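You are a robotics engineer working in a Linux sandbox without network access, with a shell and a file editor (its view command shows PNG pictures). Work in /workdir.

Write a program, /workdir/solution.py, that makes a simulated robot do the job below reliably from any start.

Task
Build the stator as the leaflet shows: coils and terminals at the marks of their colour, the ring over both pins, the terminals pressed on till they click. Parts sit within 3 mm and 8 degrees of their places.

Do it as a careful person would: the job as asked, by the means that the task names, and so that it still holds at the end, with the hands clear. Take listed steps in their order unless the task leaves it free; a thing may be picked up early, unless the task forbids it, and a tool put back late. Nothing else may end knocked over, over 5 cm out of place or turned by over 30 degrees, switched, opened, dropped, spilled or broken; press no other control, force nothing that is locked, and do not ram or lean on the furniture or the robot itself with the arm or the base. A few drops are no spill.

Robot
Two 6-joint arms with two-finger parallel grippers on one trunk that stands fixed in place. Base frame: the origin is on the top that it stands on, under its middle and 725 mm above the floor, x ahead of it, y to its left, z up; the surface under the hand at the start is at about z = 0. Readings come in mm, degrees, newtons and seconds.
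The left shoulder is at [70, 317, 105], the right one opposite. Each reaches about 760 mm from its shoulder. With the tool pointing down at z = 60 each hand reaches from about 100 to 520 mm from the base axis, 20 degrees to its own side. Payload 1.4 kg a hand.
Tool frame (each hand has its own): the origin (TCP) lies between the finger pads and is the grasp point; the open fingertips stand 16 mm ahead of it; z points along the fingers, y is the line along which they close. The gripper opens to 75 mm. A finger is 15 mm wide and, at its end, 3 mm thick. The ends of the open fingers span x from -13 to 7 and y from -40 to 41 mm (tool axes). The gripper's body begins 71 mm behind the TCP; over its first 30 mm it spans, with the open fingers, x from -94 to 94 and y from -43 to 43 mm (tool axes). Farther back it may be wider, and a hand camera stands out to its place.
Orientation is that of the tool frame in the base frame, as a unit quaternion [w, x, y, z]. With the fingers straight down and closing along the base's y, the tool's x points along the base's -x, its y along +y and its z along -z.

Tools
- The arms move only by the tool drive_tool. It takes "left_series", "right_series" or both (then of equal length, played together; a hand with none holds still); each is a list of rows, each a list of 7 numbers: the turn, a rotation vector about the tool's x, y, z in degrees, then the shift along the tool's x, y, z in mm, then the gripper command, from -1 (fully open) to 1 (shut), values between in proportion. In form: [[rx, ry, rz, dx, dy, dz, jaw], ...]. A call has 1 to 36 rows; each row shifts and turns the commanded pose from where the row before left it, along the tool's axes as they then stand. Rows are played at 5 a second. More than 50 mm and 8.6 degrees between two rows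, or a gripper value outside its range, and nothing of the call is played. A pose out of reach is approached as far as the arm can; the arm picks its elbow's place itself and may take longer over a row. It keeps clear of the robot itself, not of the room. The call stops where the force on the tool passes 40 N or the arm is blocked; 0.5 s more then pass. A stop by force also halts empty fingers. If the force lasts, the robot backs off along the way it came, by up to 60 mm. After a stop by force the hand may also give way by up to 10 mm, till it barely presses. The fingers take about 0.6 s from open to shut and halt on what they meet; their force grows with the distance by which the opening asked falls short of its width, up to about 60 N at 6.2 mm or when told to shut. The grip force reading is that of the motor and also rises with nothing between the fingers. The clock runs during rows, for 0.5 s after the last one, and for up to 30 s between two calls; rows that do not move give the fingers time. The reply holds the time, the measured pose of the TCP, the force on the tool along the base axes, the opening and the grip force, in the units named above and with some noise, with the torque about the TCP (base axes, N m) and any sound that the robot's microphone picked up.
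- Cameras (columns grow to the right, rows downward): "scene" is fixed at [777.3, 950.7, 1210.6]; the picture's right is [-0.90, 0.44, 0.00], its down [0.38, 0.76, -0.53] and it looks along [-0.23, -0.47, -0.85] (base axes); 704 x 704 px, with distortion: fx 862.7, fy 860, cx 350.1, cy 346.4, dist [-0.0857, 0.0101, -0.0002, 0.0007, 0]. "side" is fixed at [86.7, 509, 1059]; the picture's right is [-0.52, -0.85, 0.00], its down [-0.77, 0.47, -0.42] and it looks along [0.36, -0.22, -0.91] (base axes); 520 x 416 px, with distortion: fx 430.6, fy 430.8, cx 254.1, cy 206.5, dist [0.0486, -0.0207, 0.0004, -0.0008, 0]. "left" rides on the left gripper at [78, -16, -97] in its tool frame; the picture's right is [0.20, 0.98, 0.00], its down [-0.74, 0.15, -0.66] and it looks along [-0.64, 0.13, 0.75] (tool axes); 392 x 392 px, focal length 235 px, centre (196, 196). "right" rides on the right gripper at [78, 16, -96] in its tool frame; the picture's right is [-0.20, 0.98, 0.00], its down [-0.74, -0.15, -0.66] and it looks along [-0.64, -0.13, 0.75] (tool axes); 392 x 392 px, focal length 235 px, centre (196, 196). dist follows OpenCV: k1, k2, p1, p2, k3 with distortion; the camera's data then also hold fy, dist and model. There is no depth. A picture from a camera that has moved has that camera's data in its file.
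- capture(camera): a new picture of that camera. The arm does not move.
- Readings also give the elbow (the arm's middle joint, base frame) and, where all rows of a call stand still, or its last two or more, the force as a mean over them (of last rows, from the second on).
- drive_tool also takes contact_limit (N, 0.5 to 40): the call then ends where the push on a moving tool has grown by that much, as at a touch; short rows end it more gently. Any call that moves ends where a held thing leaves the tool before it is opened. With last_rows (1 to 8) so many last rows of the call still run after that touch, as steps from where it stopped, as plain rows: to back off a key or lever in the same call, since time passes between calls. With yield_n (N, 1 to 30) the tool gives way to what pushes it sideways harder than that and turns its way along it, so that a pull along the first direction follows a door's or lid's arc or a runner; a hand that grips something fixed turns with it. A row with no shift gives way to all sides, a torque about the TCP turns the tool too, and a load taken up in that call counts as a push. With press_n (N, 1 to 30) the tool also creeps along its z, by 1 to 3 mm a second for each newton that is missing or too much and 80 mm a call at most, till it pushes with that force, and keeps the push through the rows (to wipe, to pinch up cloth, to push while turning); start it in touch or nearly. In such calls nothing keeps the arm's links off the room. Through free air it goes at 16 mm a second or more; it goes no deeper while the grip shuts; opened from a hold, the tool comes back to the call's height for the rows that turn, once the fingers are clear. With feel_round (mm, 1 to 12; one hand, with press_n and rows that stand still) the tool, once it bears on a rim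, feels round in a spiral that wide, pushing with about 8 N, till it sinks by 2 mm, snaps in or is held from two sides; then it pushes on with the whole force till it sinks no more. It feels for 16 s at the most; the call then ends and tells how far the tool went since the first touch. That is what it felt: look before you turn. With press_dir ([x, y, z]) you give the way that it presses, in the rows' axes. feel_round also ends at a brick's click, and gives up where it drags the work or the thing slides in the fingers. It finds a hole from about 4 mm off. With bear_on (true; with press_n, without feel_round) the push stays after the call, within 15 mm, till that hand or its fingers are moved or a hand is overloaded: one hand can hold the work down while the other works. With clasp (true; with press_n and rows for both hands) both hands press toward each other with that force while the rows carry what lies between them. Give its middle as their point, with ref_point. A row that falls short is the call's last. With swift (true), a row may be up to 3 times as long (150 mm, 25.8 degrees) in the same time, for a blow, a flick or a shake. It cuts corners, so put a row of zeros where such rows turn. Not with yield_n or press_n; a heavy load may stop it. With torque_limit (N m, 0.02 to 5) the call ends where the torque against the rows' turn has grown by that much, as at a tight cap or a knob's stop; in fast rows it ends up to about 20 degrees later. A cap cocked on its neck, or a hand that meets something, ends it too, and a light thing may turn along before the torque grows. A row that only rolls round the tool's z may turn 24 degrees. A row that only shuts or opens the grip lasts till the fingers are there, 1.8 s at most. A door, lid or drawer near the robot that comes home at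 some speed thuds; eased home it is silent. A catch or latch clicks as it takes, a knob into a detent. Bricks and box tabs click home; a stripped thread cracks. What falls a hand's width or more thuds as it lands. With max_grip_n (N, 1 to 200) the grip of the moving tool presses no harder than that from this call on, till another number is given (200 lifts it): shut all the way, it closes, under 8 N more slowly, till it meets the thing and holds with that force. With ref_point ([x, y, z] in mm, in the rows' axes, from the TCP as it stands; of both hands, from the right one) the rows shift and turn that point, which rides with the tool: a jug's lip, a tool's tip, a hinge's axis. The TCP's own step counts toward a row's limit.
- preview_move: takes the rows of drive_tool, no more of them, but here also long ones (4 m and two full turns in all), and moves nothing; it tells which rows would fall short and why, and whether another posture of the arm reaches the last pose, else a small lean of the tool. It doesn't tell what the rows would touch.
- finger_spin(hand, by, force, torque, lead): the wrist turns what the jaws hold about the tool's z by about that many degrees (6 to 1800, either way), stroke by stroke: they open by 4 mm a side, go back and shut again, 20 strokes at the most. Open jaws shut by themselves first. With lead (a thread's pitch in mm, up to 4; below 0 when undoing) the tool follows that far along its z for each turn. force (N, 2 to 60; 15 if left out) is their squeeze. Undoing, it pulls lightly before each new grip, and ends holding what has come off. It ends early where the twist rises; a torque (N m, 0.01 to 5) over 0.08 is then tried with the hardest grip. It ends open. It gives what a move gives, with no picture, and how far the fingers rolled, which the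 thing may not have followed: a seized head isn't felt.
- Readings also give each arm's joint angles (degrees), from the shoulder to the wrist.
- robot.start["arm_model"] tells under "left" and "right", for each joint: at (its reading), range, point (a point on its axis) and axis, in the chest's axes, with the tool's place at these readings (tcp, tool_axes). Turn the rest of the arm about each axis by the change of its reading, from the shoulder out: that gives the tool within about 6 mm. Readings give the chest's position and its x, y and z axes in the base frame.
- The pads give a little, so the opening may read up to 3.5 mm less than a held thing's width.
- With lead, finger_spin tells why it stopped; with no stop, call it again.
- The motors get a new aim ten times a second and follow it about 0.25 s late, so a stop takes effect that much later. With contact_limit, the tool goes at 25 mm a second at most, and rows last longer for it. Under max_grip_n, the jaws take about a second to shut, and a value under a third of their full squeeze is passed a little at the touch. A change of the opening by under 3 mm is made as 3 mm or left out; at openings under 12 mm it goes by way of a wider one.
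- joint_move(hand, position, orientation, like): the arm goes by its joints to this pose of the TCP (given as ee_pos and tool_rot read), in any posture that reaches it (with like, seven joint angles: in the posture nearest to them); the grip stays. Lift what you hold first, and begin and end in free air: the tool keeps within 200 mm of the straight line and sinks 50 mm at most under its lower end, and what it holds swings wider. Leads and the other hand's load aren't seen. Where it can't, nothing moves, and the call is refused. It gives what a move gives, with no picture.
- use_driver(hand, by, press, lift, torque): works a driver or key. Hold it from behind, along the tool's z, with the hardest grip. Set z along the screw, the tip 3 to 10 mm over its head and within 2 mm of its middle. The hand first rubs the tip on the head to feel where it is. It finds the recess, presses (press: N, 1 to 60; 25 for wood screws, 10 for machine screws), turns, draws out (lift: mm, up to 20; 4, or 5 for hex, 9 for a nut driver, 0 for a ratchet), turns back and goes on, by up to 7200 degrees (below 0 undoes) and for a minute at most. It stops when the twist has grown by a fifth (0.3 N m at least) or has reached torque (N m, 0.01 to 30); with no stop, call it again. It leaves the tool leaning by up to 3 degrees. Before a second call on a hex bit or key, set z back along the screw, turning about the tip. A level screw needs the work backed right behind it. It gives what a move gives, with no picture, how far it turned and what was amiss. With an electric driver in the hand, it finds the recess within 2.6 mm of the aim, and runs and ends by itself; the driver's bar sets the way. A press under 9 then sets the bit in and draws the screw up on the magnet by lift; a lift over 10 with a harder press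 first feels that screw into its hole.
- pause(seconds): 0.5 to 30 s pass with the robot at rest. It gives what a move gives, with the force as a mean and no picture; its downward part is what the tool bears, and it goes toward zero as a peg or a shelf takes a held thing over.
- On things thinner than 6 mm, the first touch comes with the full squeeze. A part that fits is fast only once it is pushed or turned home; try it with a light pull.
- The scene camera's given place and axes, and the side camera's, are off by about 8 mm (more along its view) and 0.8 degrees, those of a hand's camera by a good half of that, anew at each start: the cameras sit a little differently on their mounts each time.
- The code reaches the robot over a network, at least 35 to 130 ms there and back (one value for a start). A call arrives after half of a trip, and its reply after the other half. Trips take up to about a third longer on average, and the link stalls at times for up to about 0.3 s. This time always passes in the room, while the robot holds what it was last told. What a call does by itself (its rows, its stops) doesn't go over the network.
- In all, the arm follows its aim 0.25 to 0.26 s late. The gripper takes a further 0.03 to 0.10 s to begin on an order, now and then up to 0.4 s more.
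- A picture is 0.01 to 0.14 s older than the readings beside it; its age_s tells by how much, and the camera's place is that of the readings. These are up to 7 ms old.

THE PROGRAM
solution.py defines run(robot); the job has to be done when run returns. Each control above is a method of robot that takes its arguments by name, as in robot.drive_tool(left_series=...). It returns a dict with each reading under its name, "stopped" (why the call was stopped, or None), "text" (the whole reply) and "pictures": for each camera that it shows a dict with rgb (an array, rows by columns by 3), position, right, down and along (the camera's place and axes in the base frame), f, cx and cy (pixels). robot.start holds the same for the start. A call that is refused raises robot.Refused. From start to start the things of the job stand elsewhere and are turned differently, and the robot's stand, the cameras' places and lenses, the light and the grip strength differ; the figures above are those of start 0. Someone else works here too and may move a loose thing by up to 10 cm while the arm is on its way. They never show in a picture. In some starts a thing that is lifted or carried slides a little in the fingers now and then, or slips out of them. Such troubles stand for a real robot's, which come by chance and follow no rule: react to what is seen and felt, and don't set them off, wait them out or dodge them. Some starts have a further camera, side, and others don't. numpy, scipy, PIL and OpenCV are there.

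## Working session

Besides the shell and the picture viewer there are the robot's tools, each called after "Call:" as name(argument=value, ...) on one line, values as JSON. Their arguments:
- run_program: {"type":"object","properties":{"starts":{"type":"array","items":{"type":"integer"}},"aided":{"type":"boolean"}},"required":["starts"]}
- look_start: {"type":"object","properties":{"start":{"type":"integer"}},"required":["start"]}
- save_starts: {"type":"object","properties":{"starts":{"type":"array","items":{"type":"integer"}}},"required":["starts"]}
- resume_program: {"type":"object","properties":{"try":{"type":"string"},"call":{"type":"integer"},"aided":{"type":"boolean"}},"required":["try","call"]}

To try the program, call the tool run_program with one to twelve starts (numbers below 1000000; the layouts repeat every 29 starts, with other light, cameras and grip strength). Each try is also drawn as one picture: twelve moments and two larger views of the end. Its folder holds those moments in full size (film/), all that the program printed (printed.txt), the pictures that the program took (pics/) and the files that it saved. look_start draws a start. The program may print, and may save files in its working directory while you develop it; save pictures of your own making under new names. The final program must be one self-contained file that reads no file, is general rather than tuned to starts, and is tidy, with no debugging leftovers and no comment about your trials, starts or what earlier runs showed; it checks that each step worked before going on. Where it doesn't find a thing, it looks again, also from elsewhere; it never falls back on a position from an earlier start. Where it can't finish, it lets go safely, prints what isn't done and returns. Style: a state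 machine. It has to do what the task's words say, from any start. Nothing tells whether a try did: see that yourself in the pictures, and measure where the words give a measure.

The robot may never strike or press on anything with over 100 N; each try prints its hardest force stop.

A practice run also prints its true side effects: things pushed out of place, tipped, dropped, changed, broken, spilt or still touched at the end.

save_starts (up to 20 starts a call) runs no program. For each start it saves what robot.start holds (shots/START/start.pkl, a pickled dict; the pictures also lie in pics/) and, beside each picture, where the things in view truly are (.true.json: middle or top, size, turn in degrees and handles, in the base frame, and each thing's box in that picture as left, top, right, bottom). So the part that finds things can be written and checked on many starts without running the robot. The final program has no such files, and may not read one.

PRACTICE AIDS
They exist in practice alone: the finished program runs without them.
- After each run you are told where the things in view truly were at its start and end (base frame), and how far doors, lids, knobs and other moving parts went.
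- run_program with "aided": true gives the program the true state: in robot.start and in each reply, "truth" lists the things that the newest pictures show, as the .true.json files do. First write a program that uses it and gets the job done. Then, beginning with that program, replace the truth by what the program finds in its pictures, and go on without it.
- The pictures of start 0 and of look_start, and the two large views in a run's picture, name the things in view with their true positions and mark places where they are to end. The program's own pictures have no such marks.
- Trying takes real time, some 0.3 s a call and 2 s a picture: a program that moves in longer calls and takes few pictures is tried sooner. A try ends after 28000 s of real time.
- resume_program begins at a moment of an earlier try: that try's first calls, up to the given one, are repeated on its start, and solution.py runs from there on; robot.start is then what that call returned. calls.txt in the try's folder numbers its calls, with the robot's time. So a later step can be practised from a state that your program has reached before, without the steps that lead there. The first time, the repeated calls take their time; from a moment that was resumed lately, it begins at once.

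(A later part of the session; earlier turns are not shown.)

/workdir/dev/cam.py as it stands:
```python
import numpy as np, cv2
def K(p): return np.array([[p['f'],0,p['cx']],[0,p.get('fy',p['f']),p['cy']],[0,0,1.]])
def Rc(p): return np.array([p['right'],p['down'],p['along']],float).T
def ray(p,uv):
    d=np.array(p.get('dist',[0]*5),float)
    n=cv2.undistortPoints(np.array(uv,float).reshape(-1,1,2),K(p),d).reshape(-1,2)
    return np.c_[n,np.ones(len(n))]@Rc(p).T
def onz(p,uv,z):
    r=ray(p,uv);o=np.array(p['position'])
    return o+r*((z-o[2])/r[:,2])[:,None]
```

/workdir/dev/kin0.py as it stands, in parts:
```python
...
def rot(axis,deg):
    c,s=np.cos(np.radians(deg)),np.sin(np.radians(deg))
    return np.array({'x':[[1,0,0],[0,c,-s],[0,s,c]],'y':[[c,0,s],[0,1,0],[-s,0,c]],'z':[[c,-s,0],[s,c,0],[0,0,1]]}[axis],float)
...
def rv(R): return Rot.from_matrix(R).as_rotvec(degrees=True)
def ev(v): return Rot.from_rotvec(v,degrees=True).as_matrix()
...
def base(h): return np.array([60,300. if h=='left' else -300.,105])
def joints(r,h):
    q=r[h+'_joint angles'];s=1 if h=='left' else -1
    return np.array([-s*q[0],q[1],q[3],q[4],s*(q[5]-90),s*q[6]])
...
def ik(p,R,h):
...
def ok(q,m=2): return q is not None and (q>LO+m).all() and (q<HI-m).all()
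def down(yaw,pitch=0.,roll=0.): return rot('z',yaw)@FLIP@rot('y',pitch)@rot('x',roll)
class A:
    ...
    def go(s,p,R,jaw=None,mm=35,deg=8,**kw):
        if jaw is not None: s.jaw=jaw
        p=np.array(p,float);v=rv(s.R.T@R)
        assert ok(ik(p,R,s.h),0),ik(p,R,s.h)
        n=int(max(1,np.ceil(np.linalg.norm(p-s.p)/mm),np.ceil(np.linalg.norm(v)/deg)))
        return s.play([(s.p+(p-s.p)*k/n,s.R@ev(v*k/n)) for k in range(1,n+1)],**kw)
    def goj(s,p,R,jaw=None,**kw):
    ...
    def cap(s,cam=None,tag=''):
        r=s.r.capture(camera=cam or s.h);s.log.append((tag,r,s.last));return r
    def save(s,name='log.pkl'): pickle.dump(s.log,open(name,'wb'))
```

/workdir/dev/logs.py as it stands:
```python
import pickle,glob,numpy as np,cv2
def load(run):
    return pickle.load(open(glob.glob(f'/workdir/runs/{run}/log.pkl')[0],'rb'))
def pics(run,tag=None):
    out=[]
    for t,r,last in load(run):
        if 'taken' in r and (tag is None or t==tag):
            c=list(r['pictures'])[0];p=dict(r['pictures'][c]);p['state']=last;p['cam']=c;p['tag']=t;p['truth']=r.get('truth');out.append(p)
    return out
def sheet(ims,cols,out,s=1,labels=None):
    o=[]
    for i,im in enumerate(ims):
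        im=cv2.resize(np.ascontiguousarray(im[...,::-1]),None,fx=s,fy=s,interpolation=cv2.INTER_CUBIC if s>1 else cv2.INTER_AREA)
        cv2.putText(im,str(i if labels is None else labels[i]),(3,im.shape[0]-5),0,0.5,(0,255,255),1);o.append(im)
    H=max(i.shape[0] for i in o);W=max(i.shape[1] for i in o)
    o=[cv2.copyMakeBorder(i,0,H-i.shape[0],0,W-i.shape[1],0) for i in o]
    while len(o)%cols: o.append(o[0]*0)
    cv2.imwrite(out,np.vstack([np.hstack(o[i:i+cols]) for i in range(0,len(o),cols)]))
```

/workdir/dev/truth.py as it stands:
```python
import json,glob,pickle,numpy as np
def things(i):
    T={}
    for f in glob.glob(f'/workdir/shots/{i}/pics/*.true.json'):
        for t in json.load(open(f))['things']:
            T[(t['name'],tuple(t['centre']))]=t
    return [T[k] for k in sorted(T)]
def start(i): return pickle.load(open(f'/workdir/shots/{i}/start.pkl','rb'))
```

View /workdir/v/a.png

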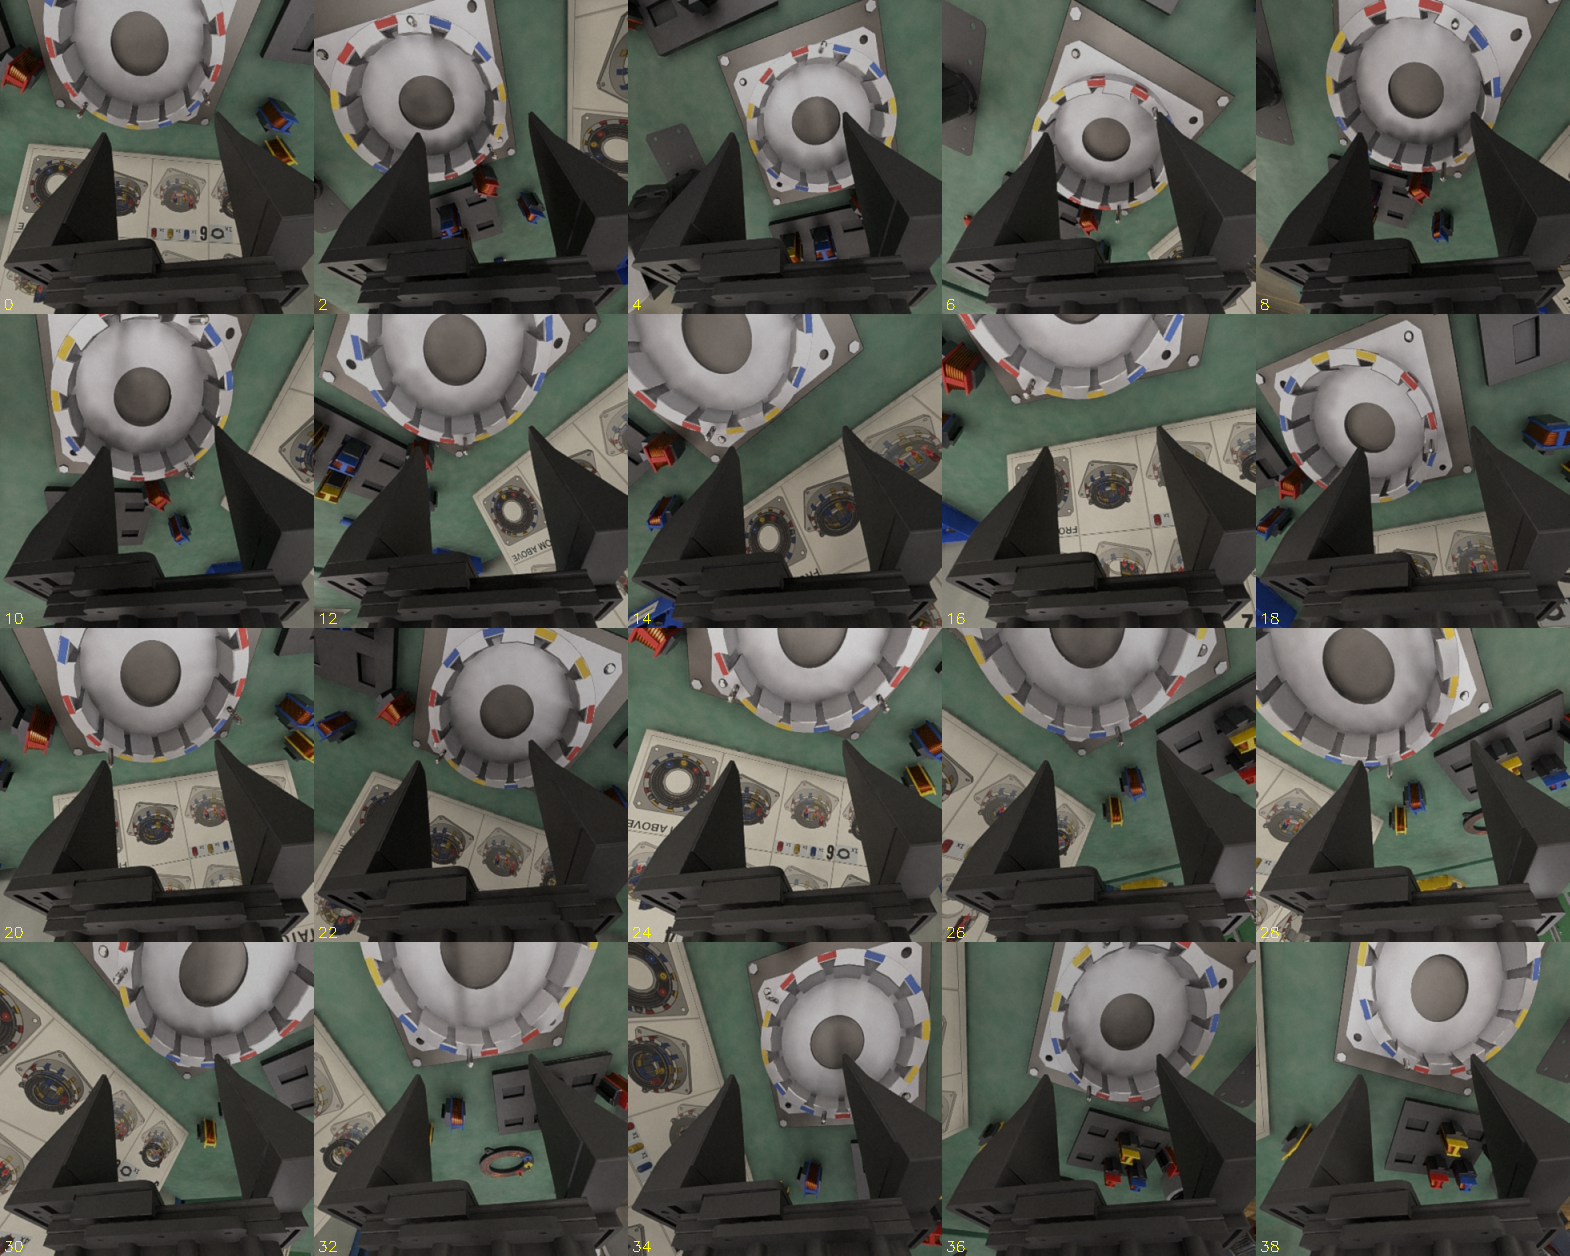

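View /workdir/v/b.png

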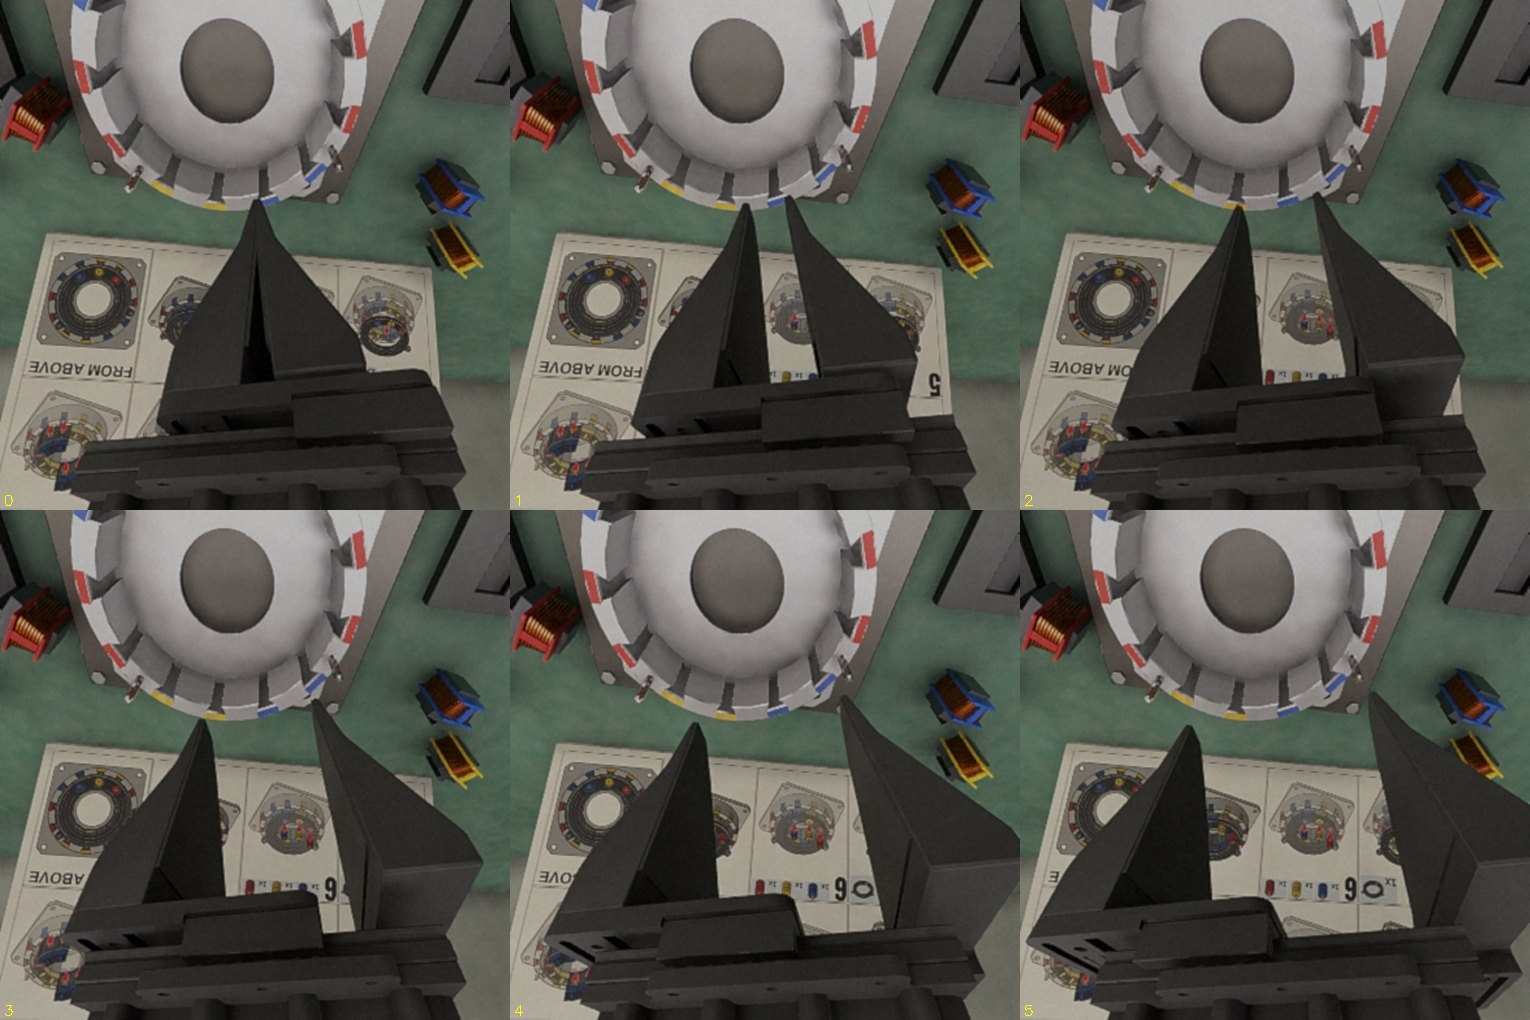

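```bash
cd /workdir; python3 - <<'E'
import sys;sys.path.insert(0,'dev')
from logs import *
P=pics('005_start0','house');print(len(P))
im=cv2.imread('runs/003_start0/pics/010_left.png')[...,::-1]
sheet([im[0:130,160:392],P[4]['rgb'][10:140,80:312]],1,'v/a.png',5)
E
```

```text
41
```

View /workdir/v/a.png

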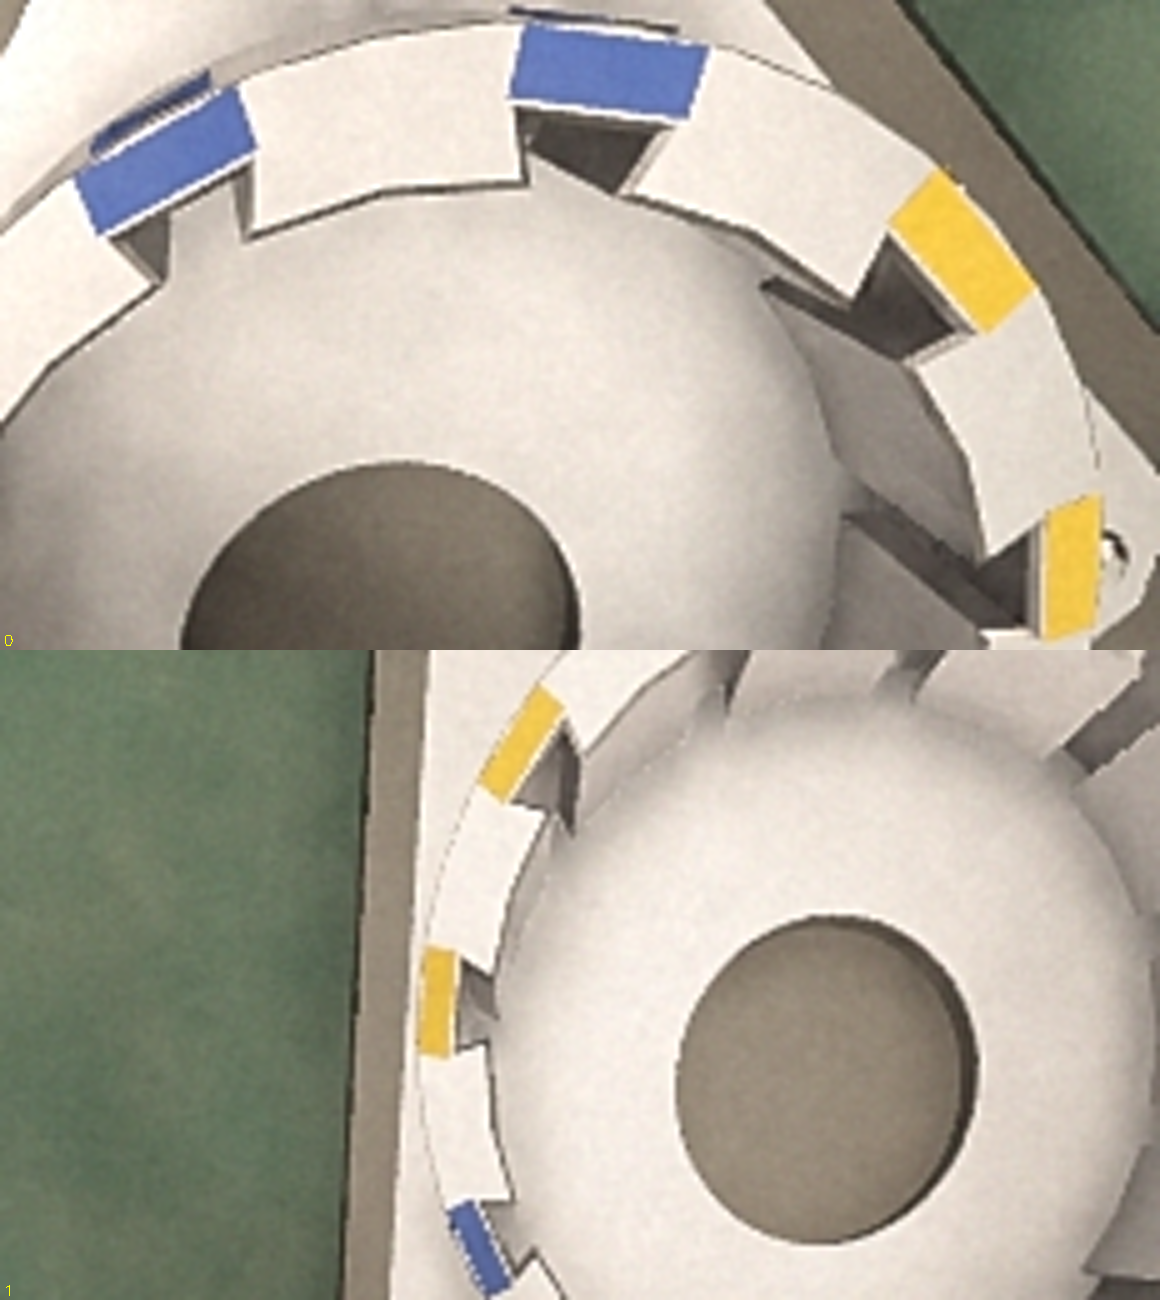

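```bash
cd /workdir; cat > dev/h1.py <<'E'
import sys;sys.path.insert(0,'/workdir/dev')
from logs import *
from kin0 import *
from cam import *
from scipy.optimize import least_squares
def masks(rgb):
    hsv=cv2.cvtColor(rgb,cv2.COLOR_RGB2HSV_FULL).astype(float);h=hsv[...,0]*360/256;s=hsv[...,1]/255;v=hsv[...,2]
    return [((h<14)|(h>345))&(s>0.38)&(v>50),(h>38)&(h<60)&(s>0.42)&(v>60),(h>205)&(h<240)&(s>0.3)&(v>50)]
def blobs(rgb):
    o=[]
    for c,m in enumerate(masks(rgb)):
        n,l,st,ce=cv2.connectedComponentsWithStats(m.astype(np.uint8))
        for i in range(1,n):
            x,y,w,h,a=st[i]
            if a>25 and x>0 and y>0 and x+w<392 and y+h<392: o.append((c,*ce[i],a))
    return np.array(o)
def proj(p,X,R,o):
    Y=(X-o)@R;return Y[:,:2]/Y[:,2:]*p['f']+[p['cx']-0.5,p['cy']-0.5]
if __name__=='__main__':
  out={}
  for run,H in (('005_start11',(283,-225)),('005_start0',(338,190))):
    P=pics(run,'house');res=[]
    # initial: ring search in the plane
    yaw=None
    for k,p in enumerate(P):
        B=blobs(p['rgb']);W=onz(p,B[:,1:3],58)[:,:2]
        best=(-1,)
        pat=np.array([0,0,1,1,2,2]*2)
        for sgn in ((1,-1) if yaw is None else (yaw[1],)):
          for a in (np.arange(0,180,2.) if yaw is None else yaw[0]+np.arange(-6,7,2.)):
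            ang=np.radians(a+sgn*30*np.arange(12));M=72*np.c_[np.cos(ang),np.sin(ang)]
            for i in range(len(B)):
                for j in np.where(pat==B[i,0])[0]:
                    c=W[i]-M[j]
                    if np.hypot(*(c-H))>40: continue
                    d=np.linalg.norm(W[:,None]-c-M,axis=2)+100*(B[:,:1]!=pat)
                    sc=np.exp(-d.min(0)**2/50).sum()
                    if sc>best[0]: best=(sc,a,sgn,c,d)
        if best[0]<3: continue
        _,a,sgn,c,d=best
        if yaw is None: yaw=(a,sgn);print('yaw',yaw,c)
        ang=np.radians(yaw[0]+sgn*30*np.arange(12));M=np.c_[72*np.cos(ang),72*np.sin(ang),np.zeros(12)]
        R0=rot('z',yaw[0]-a)@Rc(p);o0=rot('z',yaw[0]-a)@(np.array(p['position'])-[*c,58])
        x=np.zeros(6)
        for thr in (14,6,3,2):
            U=proj(p,M,R0@ev(x[:3]),o0+x[3:]);d=np.linalg.norm(B[:,None,1:3]-U,axis=2)+100*(B[:,:1]!=pat)
            J=np.where(d.min(0)<thr)[0];I=d.argmin(0)[J]
            if len(J)<5: break
            r=least_squares(lambda x:np.r_[(proj(p,M[J],R0@ev(x[:3]),o0+x[3:])-B[I,1:3]).ravel(),x*0.01],x,loss='soft_l1',f_scale=0.3);x=r.x
        if len(J)<6: continue
        res.append((k,R0@ev(x[:3]),o0+x[3:],len(J),np.sqrt(np.mean(r.fun[:-6]**2))))
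        print(k,len(J),'%.2f'%res[-1][4],rv(res[-1][1]@Rc(p).T),np.array(p['position'])-res[-1][2],joints(p['state'],p['cam']))
    out[run]=(yaw,res)
  pickle.dump(out,open('/workdir/dev/h1.pkl','wb'))
E
python3 dev/h1.py | awk 'NR%2==1'
```

```text
yaw (np.float64(88.0), 1) [ 258.24 -244.62]
1 11 0.13 [-1.31 -0.23 -0.23] [ 278.79 -244.73   69.85] [-17.9  -5.1 115.7  67.8  24.1 -75.1]
3 8 0.21 [-0.77  0.78 -0.52] [ 274.63 -242.09   67.17] [-11.  -21.8 123.   70.2   5.6 -85.3]
5 6 0.11 [ 0.03  1.53 -1.07] [ 270.28 -237.08   63.04] [ -3.  -10.3 109.9  79.2 -10.2 -80.3]
7 11 0.22 [-0.89 -0.6  -0.12] [ 269.59 -240.19   69.93] [ -7.   -0.7 107.1  82.4  17.6 -50. ]
9 7 0.20 [-0.42 -0.13 -0.24] [ 267.39 -237.83   61.58] [  9.8  -5.9 108.9  80.4 -11.7 -66. ]
11 6 0.15 [-0.69 -0.08 -0.35] [ 264.78 -238.41   66.85] [ -0.9   9.3  96.2  77.   10.1 -34.4]
13 10 0.10 [-1.18 -0.01 -0.47] [ 262.79 -240.88   66.78] [  3.2  -8.4 109.8  78.1   8.9 -43.4]
17 9 0.12 [-1.07 -0.2  -0.03] [ 258.09 -245.07   66.19] [  9.7   5.1  99.6  78.5   9.9 -13.7]
19 10 0.23 [-1.   -0.29  0.04] [ 259.58 -246.46   67.03] [  1.5   5.5 103.5  84.5   7.1  -9.9]
21 6 0.09 [-0.69  0.15 -0.03] [ 255.39 -247.56   63.84] [15.1  6.8 94.8 78.2  9.7  8.4]
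23 6 0.20 [-1.17 -0.19  0.05] [ 256.58 -252.02   65.04] [16.7 16.5 88.3 81.7  8.2 19.3]
25 8 0.14 [-1.1  -0.24 -0.23] [ 255.89 -254.46   64.63] [22.2  9.5 99.2 82.5 -7.5 14.4]
27 10 0.20 [-1.22 -0.28 -0.26] [ 258.07 -261.97   63.04] [ 28.5  -4.6 112.6  80.   -9.   38.6]
29 6 0.08 [-1.83 -0.35 -0.25] [ 259.48 -257.3    61.68] [21.2  7.9 95.4 73.9 -0.5 29.4]
31 6 0.17 [-1.71 -1.2  -0.51] [ 262.09 -262.19   63.  ] [ 36.9   4.1 102.   77.6  -4.8  46. ]
33 9 0.18 [-1.66 -0.12 -0.14] [ 261.45 -264.17   60.84] [ 30.9  -9.9 112.4  76.5  -3.3  57.7]
36 9 0.14 [-1.75 -0.89 -0.04] [ 272.15 -265.85   60.93] [ 29.6  -5.9 109.3  78.7  -4.3  92.4]
38 7 0.12 [-1.25 -0.95 -0.17] [ 267.98 -262.79   63.93] [ 41.2   4.9 101.3  84.3  -7.5  77.1]
yaw (np.float64(46.0), 1) [368.04 197.22]
1 9 0.14 [ 2.06  0.54 -0.04] [365.99 201.48  60.54] [-45.2   4.4 106.3  62.2  23.2 -89.1]
3 6 0.12 [ 1.93 -0.12 -0.18] [365.82 201.04  59.42] [-43.5  -5.2 110.9  65.3   4.7 -92.9]
6 10 0.10 [ 0.41  0.62 -0.42] [363.62 203.15  59.39] [-32.7  12.3  94.6  84.9   8.3 -61.2]
9 7 0.22 [ 1.62  0.76 -0.28] [363.37 200.48  57.77] [-42.   -3.2 110.   63.6   6.9 -66.4]
11 7 0.12 [ 1.28  0.26 -0.17] [364.66 199.15  59.6 ] [-37.2  10.2  90.7  72.3   1.1 -42. ]
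13 7 0.17 [ 1.14  1.28 -0.44] [363.58 200.55  58.7 ] [-33.   29.9  68.1  83.4  10.7 -34.1]
15 10 0.39 [0.67 0.96 0.06] [363.24 201.22  59.09] [-38.1  15.1  94.2  80.   22.1 -39.8]
17 10 0.28 [ 0.67  1.06 -0.41] [363.6  196.25  58.1 ] [-33.6   8.4  92.7  68.1   9.3   0.5]
19 9 0.11 [ 0.33  1.16 -0.46] [364.7  199.43  57.64] [-24.5  25.3  75.4  80.9  10.4 -10.1]
21 11 0.24 [ 0.25  1.01 -0.56] [366.24 197.9   57.45] [-19.5  10.8  91.4  69.1   5.   14. ]
23 8 0.19 [ 0.36  0.76 -0.36] [365.43 195.91  58.49] [-21.6  29.5  66.5  81.9  -1.4   1.5]
25 10 0.27 [ 0.11  0.88 -0.25] [365.58 196.07  57.83] [-21.1  21.4  79.   76.    4.3  13. ]
27 8 0.09 [ 0.05  1.22 -0.37] [366.32 198.44  58.6 ] [-16.9  19.2  76.5  79.8   9.8  26.4]
29 10 0.65 [-0.11  0.32 -0.4 ] [363.58 197.27  59.41] [-16.5  10.7  92.3  79.  -13.   32.7]
31 9 0.33 [ 0.17  0.37 -0.42] [365.73 196.46  60.43] [-17.1   1.6 102.6  69.8  -2.6  55.7]
33 10 0.24 [-0.48  0.29 -0.23] [366.35 195.7   58.3 ] [-15.2  22.7  78.2  83.6   3.6  55.2]
35 11 0.19 [-0.4  -0.11 -0.44] [368.07 198.48  59.71] [-3.9 16.  88.4 82.2 -7.6 50.7]
38 9 0.30 [ 0.1   0.05 -0.33] [367.49 196.47  60.7 ] [-19.1  -0.1 104.9  72.4   1.5 103.8]
40 7 0.17 [-0.91  0.15 -0.33] [369.36 196.67  59.52] [ -6.   -2.7 105.7  72.1   3.5  92.6]
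```

```bash
cd /workdir; cat > dev/h2.py <<'E'
import sys;sys.path.insert(0,'/workdir/dev')
from h1 import *
out=pickle.load(open('/workdir/dev/h1.pkl','rb'))
def frames(q,h):
    R1=rot('z',q[0]);R2=R1@rot('y',q[1]);R3=R1@rot('y',q[1]+q[2]-90);R4=R1@rot('y',q[1]+q[2]+q[3]-180)
    S=base(h)+R1@[20,0,0];E=S+R2@[0,0,264];J=E+R3@[245,0,60];W=J+R4@[0,0,-74]
    R=R4@rot('x',q[4])@rot('z',q[5])@FLIP
    return [base(h),S,E,J,W,W],[R1[:,2],R1[:,1],R1[:,1],R1[:,1],R4[:,0],-R[:,2]],W+R@TCP,R
def torques(q,h):
    P,Ax,p,R=frames(q,h)
    ms=[(1,1.5,(P[1]+P[2])/2),(2,1.0,(P[2]+P[3])/2),(3,0.45,(P[3]+P[4])/2),(4,0.4,P[4]),(5,0.7,P[4]+R@[5,0,70])]
    return np.array([sum(Ax[j]@np.cross(c-P[j],[0,0,-9.81*m]) for k,m,c in ms if k>=j) for j in range(6)])/1000
for run,(yaw,res) in out.items():
    P=pics(run,'house');h=P[0]['cam'];res=[r for r in res if r[3]>=8 and r[4]<0.3]
    Q=[];D=[]
    for k,*_ in res:
        s=P[k]['state'];q=ik(np.array(s[h+'_ee_pos']),qR(s[h+'_tool_rot']),h);Q.append(q)
        D.append(np.sign(q-joints(P[k-1]['state'],h)))
    T=[torques(q,h) for q in Q]
    p0,R0=fk(Q[0],h);c0=R0.T@(P[res[0][0]]['position']-p0);C0=R0.T@Rc(P[res[0][0]])
    def f(x,use):
        e=[]
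        for (k,R,o,n,_),q,d,t in zip(res,Q,D,T):
            p,Rt=fk(q+x[11:17]+use[0]*x[17:23]*t+use[1]*x[23:29]*d,h)
            Rcam=Rt@ev(x[8:11])@C0;oc=p+Rt@(c0+x[5:8])
            Rh=Rcam@R.T;ph=oc-Rh@o*(1+x[4]/100)
            e.append(np.r_[ph-x[:3],rv(Rh@rot('z',-x[3]))*2])
        return np.array(e)
    for use in ((0,0),(1,0),(0,1),(1,1)):
        x=np.zeros(29);x[:3]=P[res[0][0]]['position']-res[0][2]
        w=np.r_[0,0,0,0,.05,[.1]*3,[1]*3,[.2]*6,[.3]*6,[.3]*6]
        r=least_squares(lambda x:np.r_[f(x,use).ravel(),x*w],x);x=r.x
        print(run,use,len(res),'rms',np.sqrt((f(x,use)**2).mean(0)),'\n   H',x[:5],'eye',x[5:11],'off',x[11:17],'\n   k',x[17:23],'bl',x[23:29])
E
python3 dev/h2.py
```

```text
005_start11 (0, 0) 22 rms [0.5  0.52 0.37 0.49 0.64 0.26] 
   H [ 269.47 -253.71   69.31    1.68    4.33] eye [-10.01  -4.    -2.79  -0.05   0.25  -0.  ] off [ 0.   -0.09 -2.37  2.43 -1.28  1.5 ] 
   k [0. 0. 0. 0. 0. 0.] bl [0. 0. 0. 0. 0. 0.]
005_start11 (1, 0) 22 rms [0.33 0.42 0.26 0.39 0.41 0.25] 
   H [ 270.82 -253.23   55.08    1.57    4.31] eye [-10.21  -3.93   0.86  -0.05   0.38  -0.  ] off [-0.    0.22 -0.91  0.05 -1.28  1.39] 
   k [-0.   -0.02  0.14  1.14  0.71  0.03] bl [0. 0. 0. 0. 0. 0.]
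005_start11 (0, 1) 22 rms [0.39 0.44 0.34 0.48 0.59 0.24] 
   H [ 270.16 -253.5    66.57    1.63    4.29] eye [-9.78 -3.99 -3.12 -0.04  0.25 -0.  ] off [ 0.    0.07 -1.81  1.7  -1.26  1.47] 
   k [-0. -0. -0. -0. -0.  0.] bl [-0.1   0.    0.05 -0.05  0.01 -0.01]
005_start11 (1, 1) 22 rms [0.29 0.36 0.27 0.37 0.4  0.25] 
   H [ 271.08 -253.22   55.55    1.58    4.3 ] eye [-10.05  -3.89   0.23  -0.05   0.37  -0.  ] off [-0.    0.31 -0.91 -0.01 -1.29  1.4 ] 
   k [ 0.   -0.03  0.13  1.05  0.46 -0.09] bl [-0.08  0.    0.01 -0.   -0.03 -0.02]
005_start0 (0, 0) 19 rms [0.45 0.58 0.46 0.39 0.38 0.25] 
   H [363.99 200.2   60.57  -1.19   4.07] eye [ 1.42 -0.97 -9.95  0.26  0.36  0.08] off [ 0.   -0.41  1.02 -0.01  0.22 -1.54] 
   k [0. 0. 0. 0. 0. 0.] bl [0. 0. 0. 0. 0. 0.]
005_start0 (1, 0) 19 rms [0.36 0.48 0.4  0.39 0.26 0.25] 
   H [363.21 200.69  61.02  -1.16   3.68] eye [ 0.57 -0.82 -7.47  0.31  0.33  0.08] off [ 0.   -1.12  0.36  0.46  0.24 -1.51] 
   k [ 0.    0.06  0.09  0.74  0.21 -0.01] bl [0. 0. 0. 0. 0. 0.]
005_start0 (0, 1) 19 rms [0.33 0.37 0.42 0.38 0.38 0.18] 
   H [364.61 199.58  63.67  -1.33   3.64] eye [ 1.12 -1.05 -9.4   0.22  0.37  0.09] off [ 0.   -0.22  0.11  0.68  0.18 -1.66] 
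   k [-0.  0.  0.  0. -0. -0.] bl [-0.11  0.03  0.05 -0.02 -0.01  0.01]
005_start0 (1, 1) 19 rms [0.23 0.29 0.41 0.37 0.22 0.18] 
   H [365.04 199.66  59.48  -1.22   3.29] eye [ 0.56 -0.8  -6.29  0.27  0.37  0.08] off [ 0.   -0.28 -0.29  0.31  0.21 -1.56] 
   k [-0.    0.01  0.14  0.77  0.15 -0.04] bl [-0.11  0.01  0.03  0.01 -0.06  0.02]
```

```bash
cd /workdir; python3 - <<'E'
import sys;sys.path.insert(0,'dev')
from logs import *
from truth import *
ims=[];lab=[]
for i in range(29):
    s=start(i);T=things(i);m=np.mean([t['centre'] for t in T if 'coil' in t['name']],0)
    h='left' if m[1]>0 else 'right'
    ims.append(s['pictures'][h]['rgb']);lab.append(f'{i}{h[0]}')
sheet(ims,8,'v/a.png',0.6,lab)
for i in range(29):
    o=[]
    for h in ('left','right'):
        g=cv2.cvtColor(start(i)['pictures'][h]['rgb'],cv2.COLOR_RGB2GRAY).astype(np.float32)
        a=np.hypot(cv2.Sobel(g,-1,1,0),cv2.Sobel(g,-1,0,1));b=cv2.GaussianBlur(g,(0,0),1.2);b=np.hypot(cv2.Sobel(b,-1,1,0),cv2.Sobel(b,-1,0,1))
        m=b>np.percentile(b,99);o.append(round(float(a[m].mean()/b[m].mean()),2))
    print(i,o,end='; ')
E
```

```text
0 [1.65, 1.74]; 1 [1.62, 1.75]; 2 [1.79, 1.61]; 3 [1.63, 1.87]; 4 [1.55, 1.39]; 5 [1.5, 1.39]; 6 [1.47, 1.51]; 7 [1.73, 1.7]; 8 [1.38, 1.55]; 9 [1.76, 1.58]; 10 [1.58, 1.6]; 11 [1.73, 1.6]; 12 [1.6, 1.55]; 13 [1.76, 1.53]; 14 [1.56, 1.74]; 15 [1.69, 1.48]; 16 [1.71, 1.5]; 17 [1.81, 1.49]; 18 [1.58, 1.76]; 19 [1.55, 1.69]; 20 [1.59, 1.55]; 21 [1.65, 1.33]; 22 [1.39, 1.35]; 23 [1.85, 1.54]; 24 [1.59, 1.68]; 25 [1.41, 1.46]; 26 [1.67, 1.59]; 27 [1.57, 1.77]; 28 [1.38, 1.45]; 
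```

View /workdir/v/a.png

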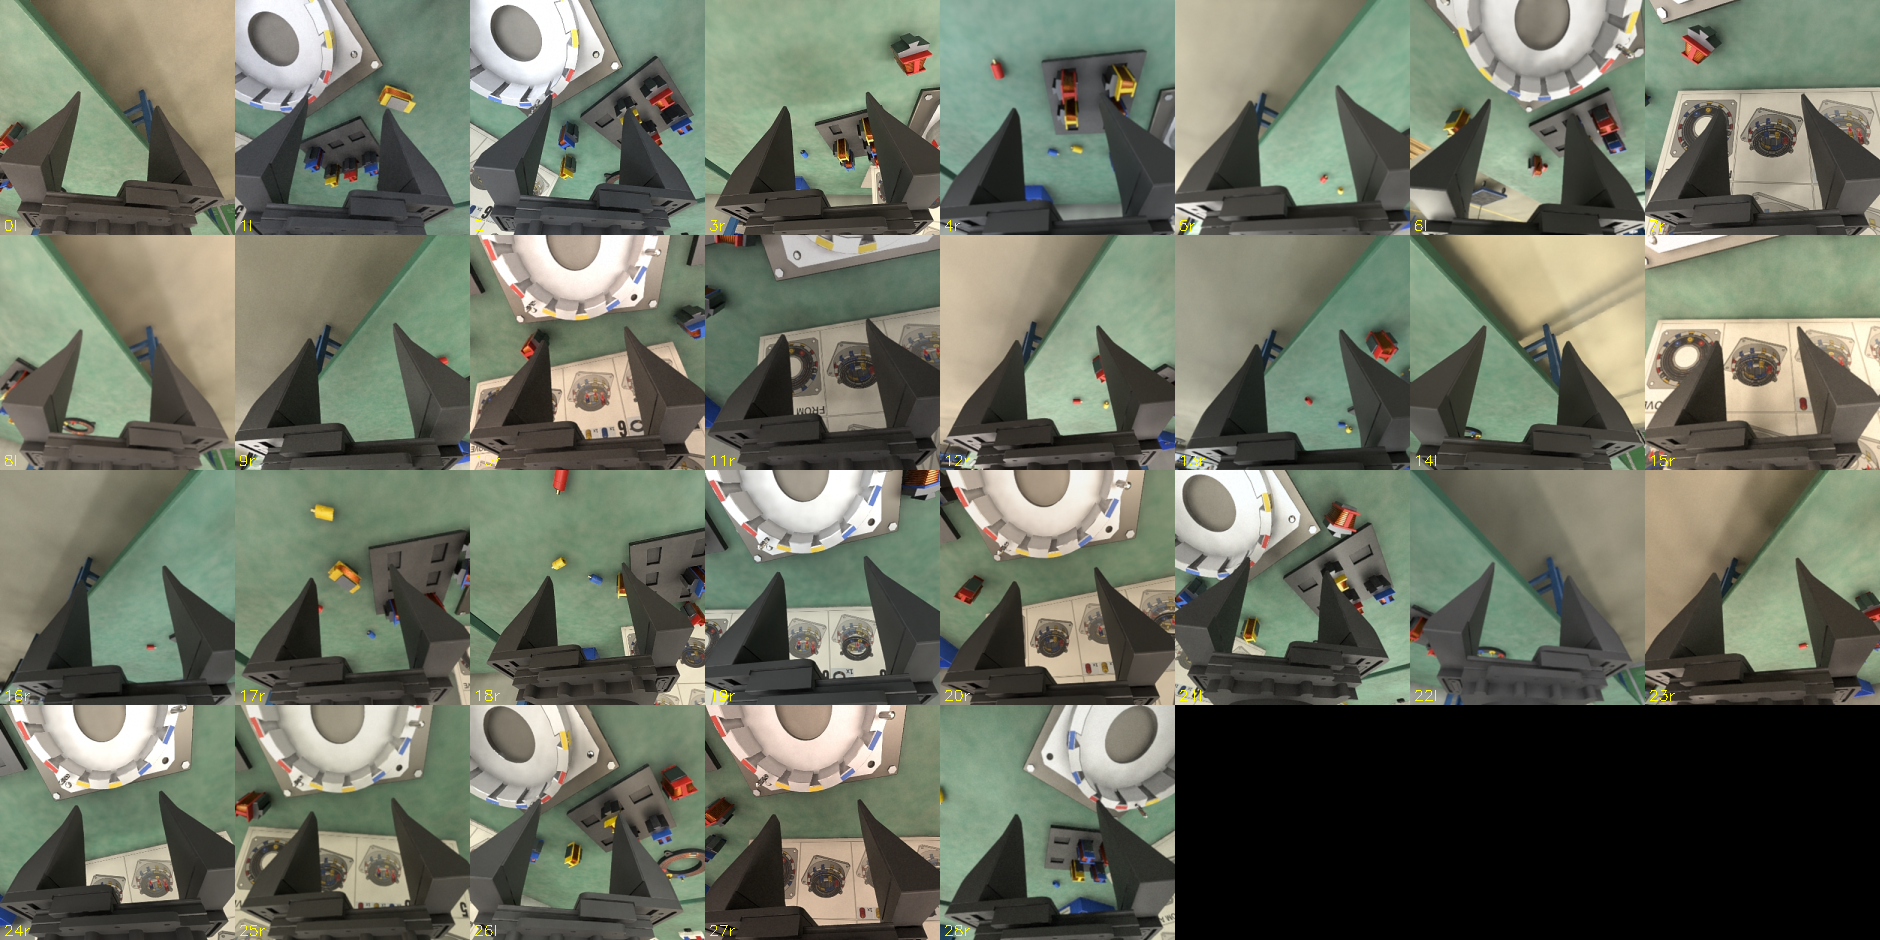

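```bash
cd /workdir; cat > dev/h3.py <<'E'
import sys;sys.path.insert(0,'/workdir/dev')
from cam import *
def project(p,X):
    Y=(X-np.array(p['position']))@Rc(p);z=np.maximum(Y[...,2],1);x=Y[...,0]/z;y=Y[...,1]/z
    if 'dist' in p:
        k1,k2,p1,p2,k3=p['dist'];r=np.minimum(x*x+y*y,2);g=1+r*(k1+r*(k2+r*k3));x,y=x*g+2*p1*x*y+p2*(r+2*x*x),y*g+p1*(r+2*y*y)+2*p2*x*y
    return np.stack([x*p['f']+p['cx']-.5,y*p.get('fy',p['f'])+p['cy']-.5],-1)
def find(p,z=58,S=2.):
    xs=np.arange(-100,800,S);ys=np.arange(-700,700,S)
    X=np.stack([*np.meshgrid(xs,ys),np.full((len(ys),len(xs)),z)],-1)
    U=project(p,X).astype(np.float32)
    im=cv2.remap(p['rgb'],U[...,0],U[...,1],cv2.INTER_LINEAR).astype(np.float32)
    r,g,b=np.moveaxis(im,-1,0);v=im.max(-1)+20
    F=np.stack([(r-np.maximum(g,b))/v,(np.minimum(r,g)-b)/v,(b-np.maximum(r,g))/v*1.3],-1)
    white=np.clip((im.min(-1)/v-0.55)/0.15,0,1)*np.clip((im.min(-1)/np.percentile(p['rgb'].max(-1),70)-0.7)/.2,0,1)
    F=np.clip((F-cv2.medianBlur(((F+1)*127).astype(np.uint8),15)/127+1)/0.2,0,1).astype(np.float32)
    F=cv2.GaussianBlur(F,(0,0),1.2);white=cv2.GaussianBlur(white,(0,0),1.)
    m=45;H,W=white.shape
    def sh(A,a,R): dx,dy=int(round(R*np.cos(np.radians(a))/S)),int(round(R*np.sin(np.radians(a))/S));return A[m+dy:H-m+dy,m+dx:W-m+dx]
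    out=[]
    for a in range(0,30,3):
        w=[sh(white,a+30*k+15,72) for k in range(12)]
        w=[(w[k]+w[k-1])/2 for k in range(12)]
        G=[[sh(F[...,c],a+30*k,75)*w[k] for c in range(3)] for k in range(12)]
        for sgn in (1,-1):
          for s in range(6):
            sc=sum(G[(s+sgn*k)%12][k//2%3] for k in range(12))
            i=np.unravel_index(sc.argmax(),sc.shape);out.append((sc[i],xs[i[1]+m],ys[i[0]+m],(a+30*s)%180,sgn))
    out.sort(reverse=True);b=out[0]
    second=max([o[0] for o in out if np.hypot(o[1]-b[1],o[2]-b[2])>40],default=0)
    return b,second
if __name__=='__main__':
    from truth import *
    np.set_printoptions(suppress=True,precision=1)
    for i in range(29):
        s=start(i);print(i,*[(np.array(b),round(float(x),1)) for b,x in (find(s['pictures'][c]) for c in ('scene','side'))])
E
time python3 dev/h3.py
```

```text
0 (array([ 10., 338., 190.,  45.,   1.]), 2.8) (array([ 10.6, 358. , 202. ,  45. ,   1. ]), 2.2)
1 (array([ 10.9, 388. , 194. ,  45. ,   1. ]), 2.1) (array([  7.5, 354. , 190. ,  45. ,   1. ]), 2.2)
2 (array([  7.3, 384. , 192. ,  45. ,   1. ]), 2.3) (array([  6.1, 362. , 194. ,  45. ,   1. ]), 2.4)
3 (array([  10.3,  322. , -302. ,   90. ,    1. ]), 2.9) (array([   9.8,  330. , -298. ,   90. ,    1. ]), 2.4)
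4 (array([  10.7,  322. , -322. ,   90. ,    1. ]), 2.0) (array([  10.4,  318. , -304. ,   90. ,    1. ]), 2.3)
5 (array([  10.9,  372. , -212. ,  135. ,    1. ]), 2.6) (array([  10.8,  370. , -198. ,  135. ,    1. ]), 2.8)
6 (array([  7.2, 340. , 318. ,  45. ,   1. ]), 2.3) (array([  5., 352., 300.,  42.,   1.]), 2.6)
7 (array([   5.7,  214. , -318. ,   90. ,    1. ]), 1.8) (array([   6.7,  216. , -306. ,   90. ,    1. ]), 2.4)
8 (array([  9.6, 376. , 202. ,  45. ,   1. ]), 2.9) (array([  8.6, 364. , 202. ,  45. ,   1. ]), 2.7)
9 (array([  11.1,  354. , -184. ,  135. ,    1. ]), 2.7) (array([  11.3,  366. , -200. ,  135. ,    1. ]), 2.4)
10 (array([   4.4,  316. , -294. ,   90. ,    1. ]), 2.3) (array([   5.1,  322. , -298. ,   90. ,    1. ]), 2.3)
11 (array([  10.2,  276. , -234. ,   90. ,    1. ]), 2.0) (array([   5.4,  278. , -248. ,   90. ,    1. ]), 2.1)
12 (array([  11.2,  360. , -262. ,  135. ,    1. ]), 2.4) (array([   9.9,  358. , -264. ,  135. ,    1. ]), 2.6)
13 (array([  11.3,  356. , -196. ,  135. ,    1. ]), 2.6) (array([  10.7,  368. , -206. ,  135. ,    1. ]), 2.8)
14 (array([ 11., 368., 204.,  45.,   1.]), 2.3) (array([  9.2, 378. , 182. ,  45. ,   1. ]), 1.9)
15 (array([   5.8,  220. , -250. ,   93. ,    1. ]), 2.1) (array([   5.5,  216. , -252. ,   90. ,    1. ]), 2.3)
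16 (array([  11.,  362., -256.,  135.,    1.]), 2.9) (array([  10.8,  368. , -280. ,  135. ,    1. ]), 2.5)
17 (array([  11.,  320., -320.,   90.,    1.]), 2.2) (array([  11.1,  316. , -302. ,   90. ,    1. ]), 2.4)
18 (array([  10.,  330., -304.,   90.,    1.]), 2.0) (array([  10.2,  324. , -302. ,   90. ,    1. ]), 2.7)
19 (array([   8.3,  312. , -306. ,   90. ,    1. ]), 2.5) (array([   4.5,  326. , -306. ,   90. ,    1. ]), 2.5)
20 (array([   5.8,  296. , -296. ,   90. ,    1. ]), 2.8) (array([   3.4,  320. , -300. ,   90. ,    1. ]), 2.1)
21 (array([  7.3, 374. , 184. ,  45. ,   1. ]), 2.2) (array([  6.4, 380. , 198. ,  45. ,   1. ]), 2.4)
22 (array([ 10.1, 354. , 180. ,  45. ,   1. ]), 2.9) (array([ 11.4, 362. , 200. ,  45. ,   1. ]), 2.6)
23 (array([   9.7,  370. , -270. ,  135. ,    1. ]), 2.9) (array([   8.,  378., -266.,  135.,    1.]), 2.5)
24 (array([   9.6,  328. , -282. ,   90. ,    1. ]), 2.6) (array([   6.1,  310. , -298. ,   90. ,    1. ]), 2.2)
25 (array([  11.,  306., -308.,   90.,    1.]), 2.5) (array([   4.3,  322. , -302. ,   93. ,    1. ]), 2.3)
26 (array([ 10.4, 382. , 212. ,  45. ,   1. ]), 2.0) (array([  5.8, 374. , 200. ,  45. ,   1. ]), 2.4)
27 (array([  10.2,  322. , -298. ,   90. ,    1. ]), 2.7) (array([   4.1,  314. , -294. ,   90. ,    1. ]), 2.5)
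28 (array([   5.6,  360. , -188. ,  135. ,    1. ]), 2.5) (array([   7.5,  360. , -210. ,  135. ,    1. ]), 2.1)
real	0m22.926s
user	0m18.299s
sys	0m4.744s
```

```bash
cd /workdir; cat > solution.py <<'E'
import sys;sys.path.insert(0,'/workdir/dev')
from kin0 import *
import h3
def run(robot):
    T=robot.start['truth']; T=T['things'] if isinstance(T,dict) else T
    f=[h3.find(robot.start['pictures'][c])[0] for c in ('scene','side')]
    H=np.array([*np.mean([x[1:3] for x in f],0),0])
    h='left' if H[1]>0 else 'right';o='right' if h=='left' else 'left'
    a=A(robot,h);a.verbose=False
    b=base(h);az=np.degrees(np.arctan2(H[1]-b[1],H[0]-b[0]))
    rng=np.random.default_rng(1)
    a.go(a.p+[0,0,20],a.R)
    def orbit(a,c,tag,yaws,zs,spread,pitch=(-15,20)):
        b=base(a.h);az=np.degrees(np.arctan2(c[1]-b[1],c[0]-b[0]))
        for yaw in yaws:
            for _ in range(400):
                R=down(az+yaw+rng.uniform(-8,8),rng.uniform(*pitch),rng.uniform(-15,15))
                z=rng.uniform(*zs);d=R@[-0.45+rng.uniform(-1,1)*spread,rng.uniform(-1,1)*spread*1.5,1]
                p=c-R@[78,0,-96];k=(z-p[2])/-d[2];p=p-d*k
                if ok(ik(p,R,a.h),3): break
            else: continue
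            a.goj(p,R,hold=1,tag='mv');a.cap(tag=tag)
    orbit(a,H+[0,0,58],'house',np.linspace(-100,100,20),(115,150),0.12)
    for w in (1,0.6,0.2,-0.2,-0.6,-1):
        a.go(a.p,a.R,jaw=w,hold=4);a.cap(tag='fingers')
    near=lambda xy:min(T,key=lambda t:np.hypot(*(np.array(t['centre'][:2])-xy)))
    if h=='left': L=[((356,447),'coil',(72,85)),((186,-57),'term',(72,85))]
    elif H[0]>280: L=[((151,-456),'coil',(75,85)),((63,-544),'term',(40,55))]
    else: L=[((52,-509),'lying',(75,85)),((342,-672),'term',(40,55))]
    for xy,tag,zs in L:
        c=np.array(near(xy)['centre'])
        a.goj(a.p*[1,1,0]+[0,0,125],a.R)
        az=np.degrees(np.arctan2(c[1]-b[1],c[0]-b[0]));a.goj(c*[1,1,0]+[0,0,120],down(az,-12))
        orbit(a,c,tag,np.linspace(-105,105,20),zs,0.1,(-15,25))
    a.goj(a.p*[1,1,0]+[0,0,110],a.R)
    if h=='right':
        c=np.array([t for t in T if 'ring' in t['name']][0]['centre'])
        l=A(robot,o,a.log);l.verbose=False
        orbit(l,c,'ring',np.linspace(-105,105,20),(70,110),0.1,(-10,25))
        l.goj(l.p*[1,1,0]+[0,0,120],l.R)
        if H[0]>280:
            a.goj([250,-300,140],down(0));
            l.goj([250,150,120],down(-90,-15))
            a.goj([250,-60,135],down(0));l.cap(tag='grip');l.log[-1][1]['other']=a.last
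            a.goj([250,-60,135],down(0),jaw=1,hold=4);l.cap(tag='grip');l.log[-1][1]['other']=a.last
            for y in (45,90,135):
                a.goj([250,-60,135],down(y),jaw=0,hold=4);l.cap(tag='grip');l.log[-1][1]['other']=a.last
    a.save()
E
```

```text
(no output)
```

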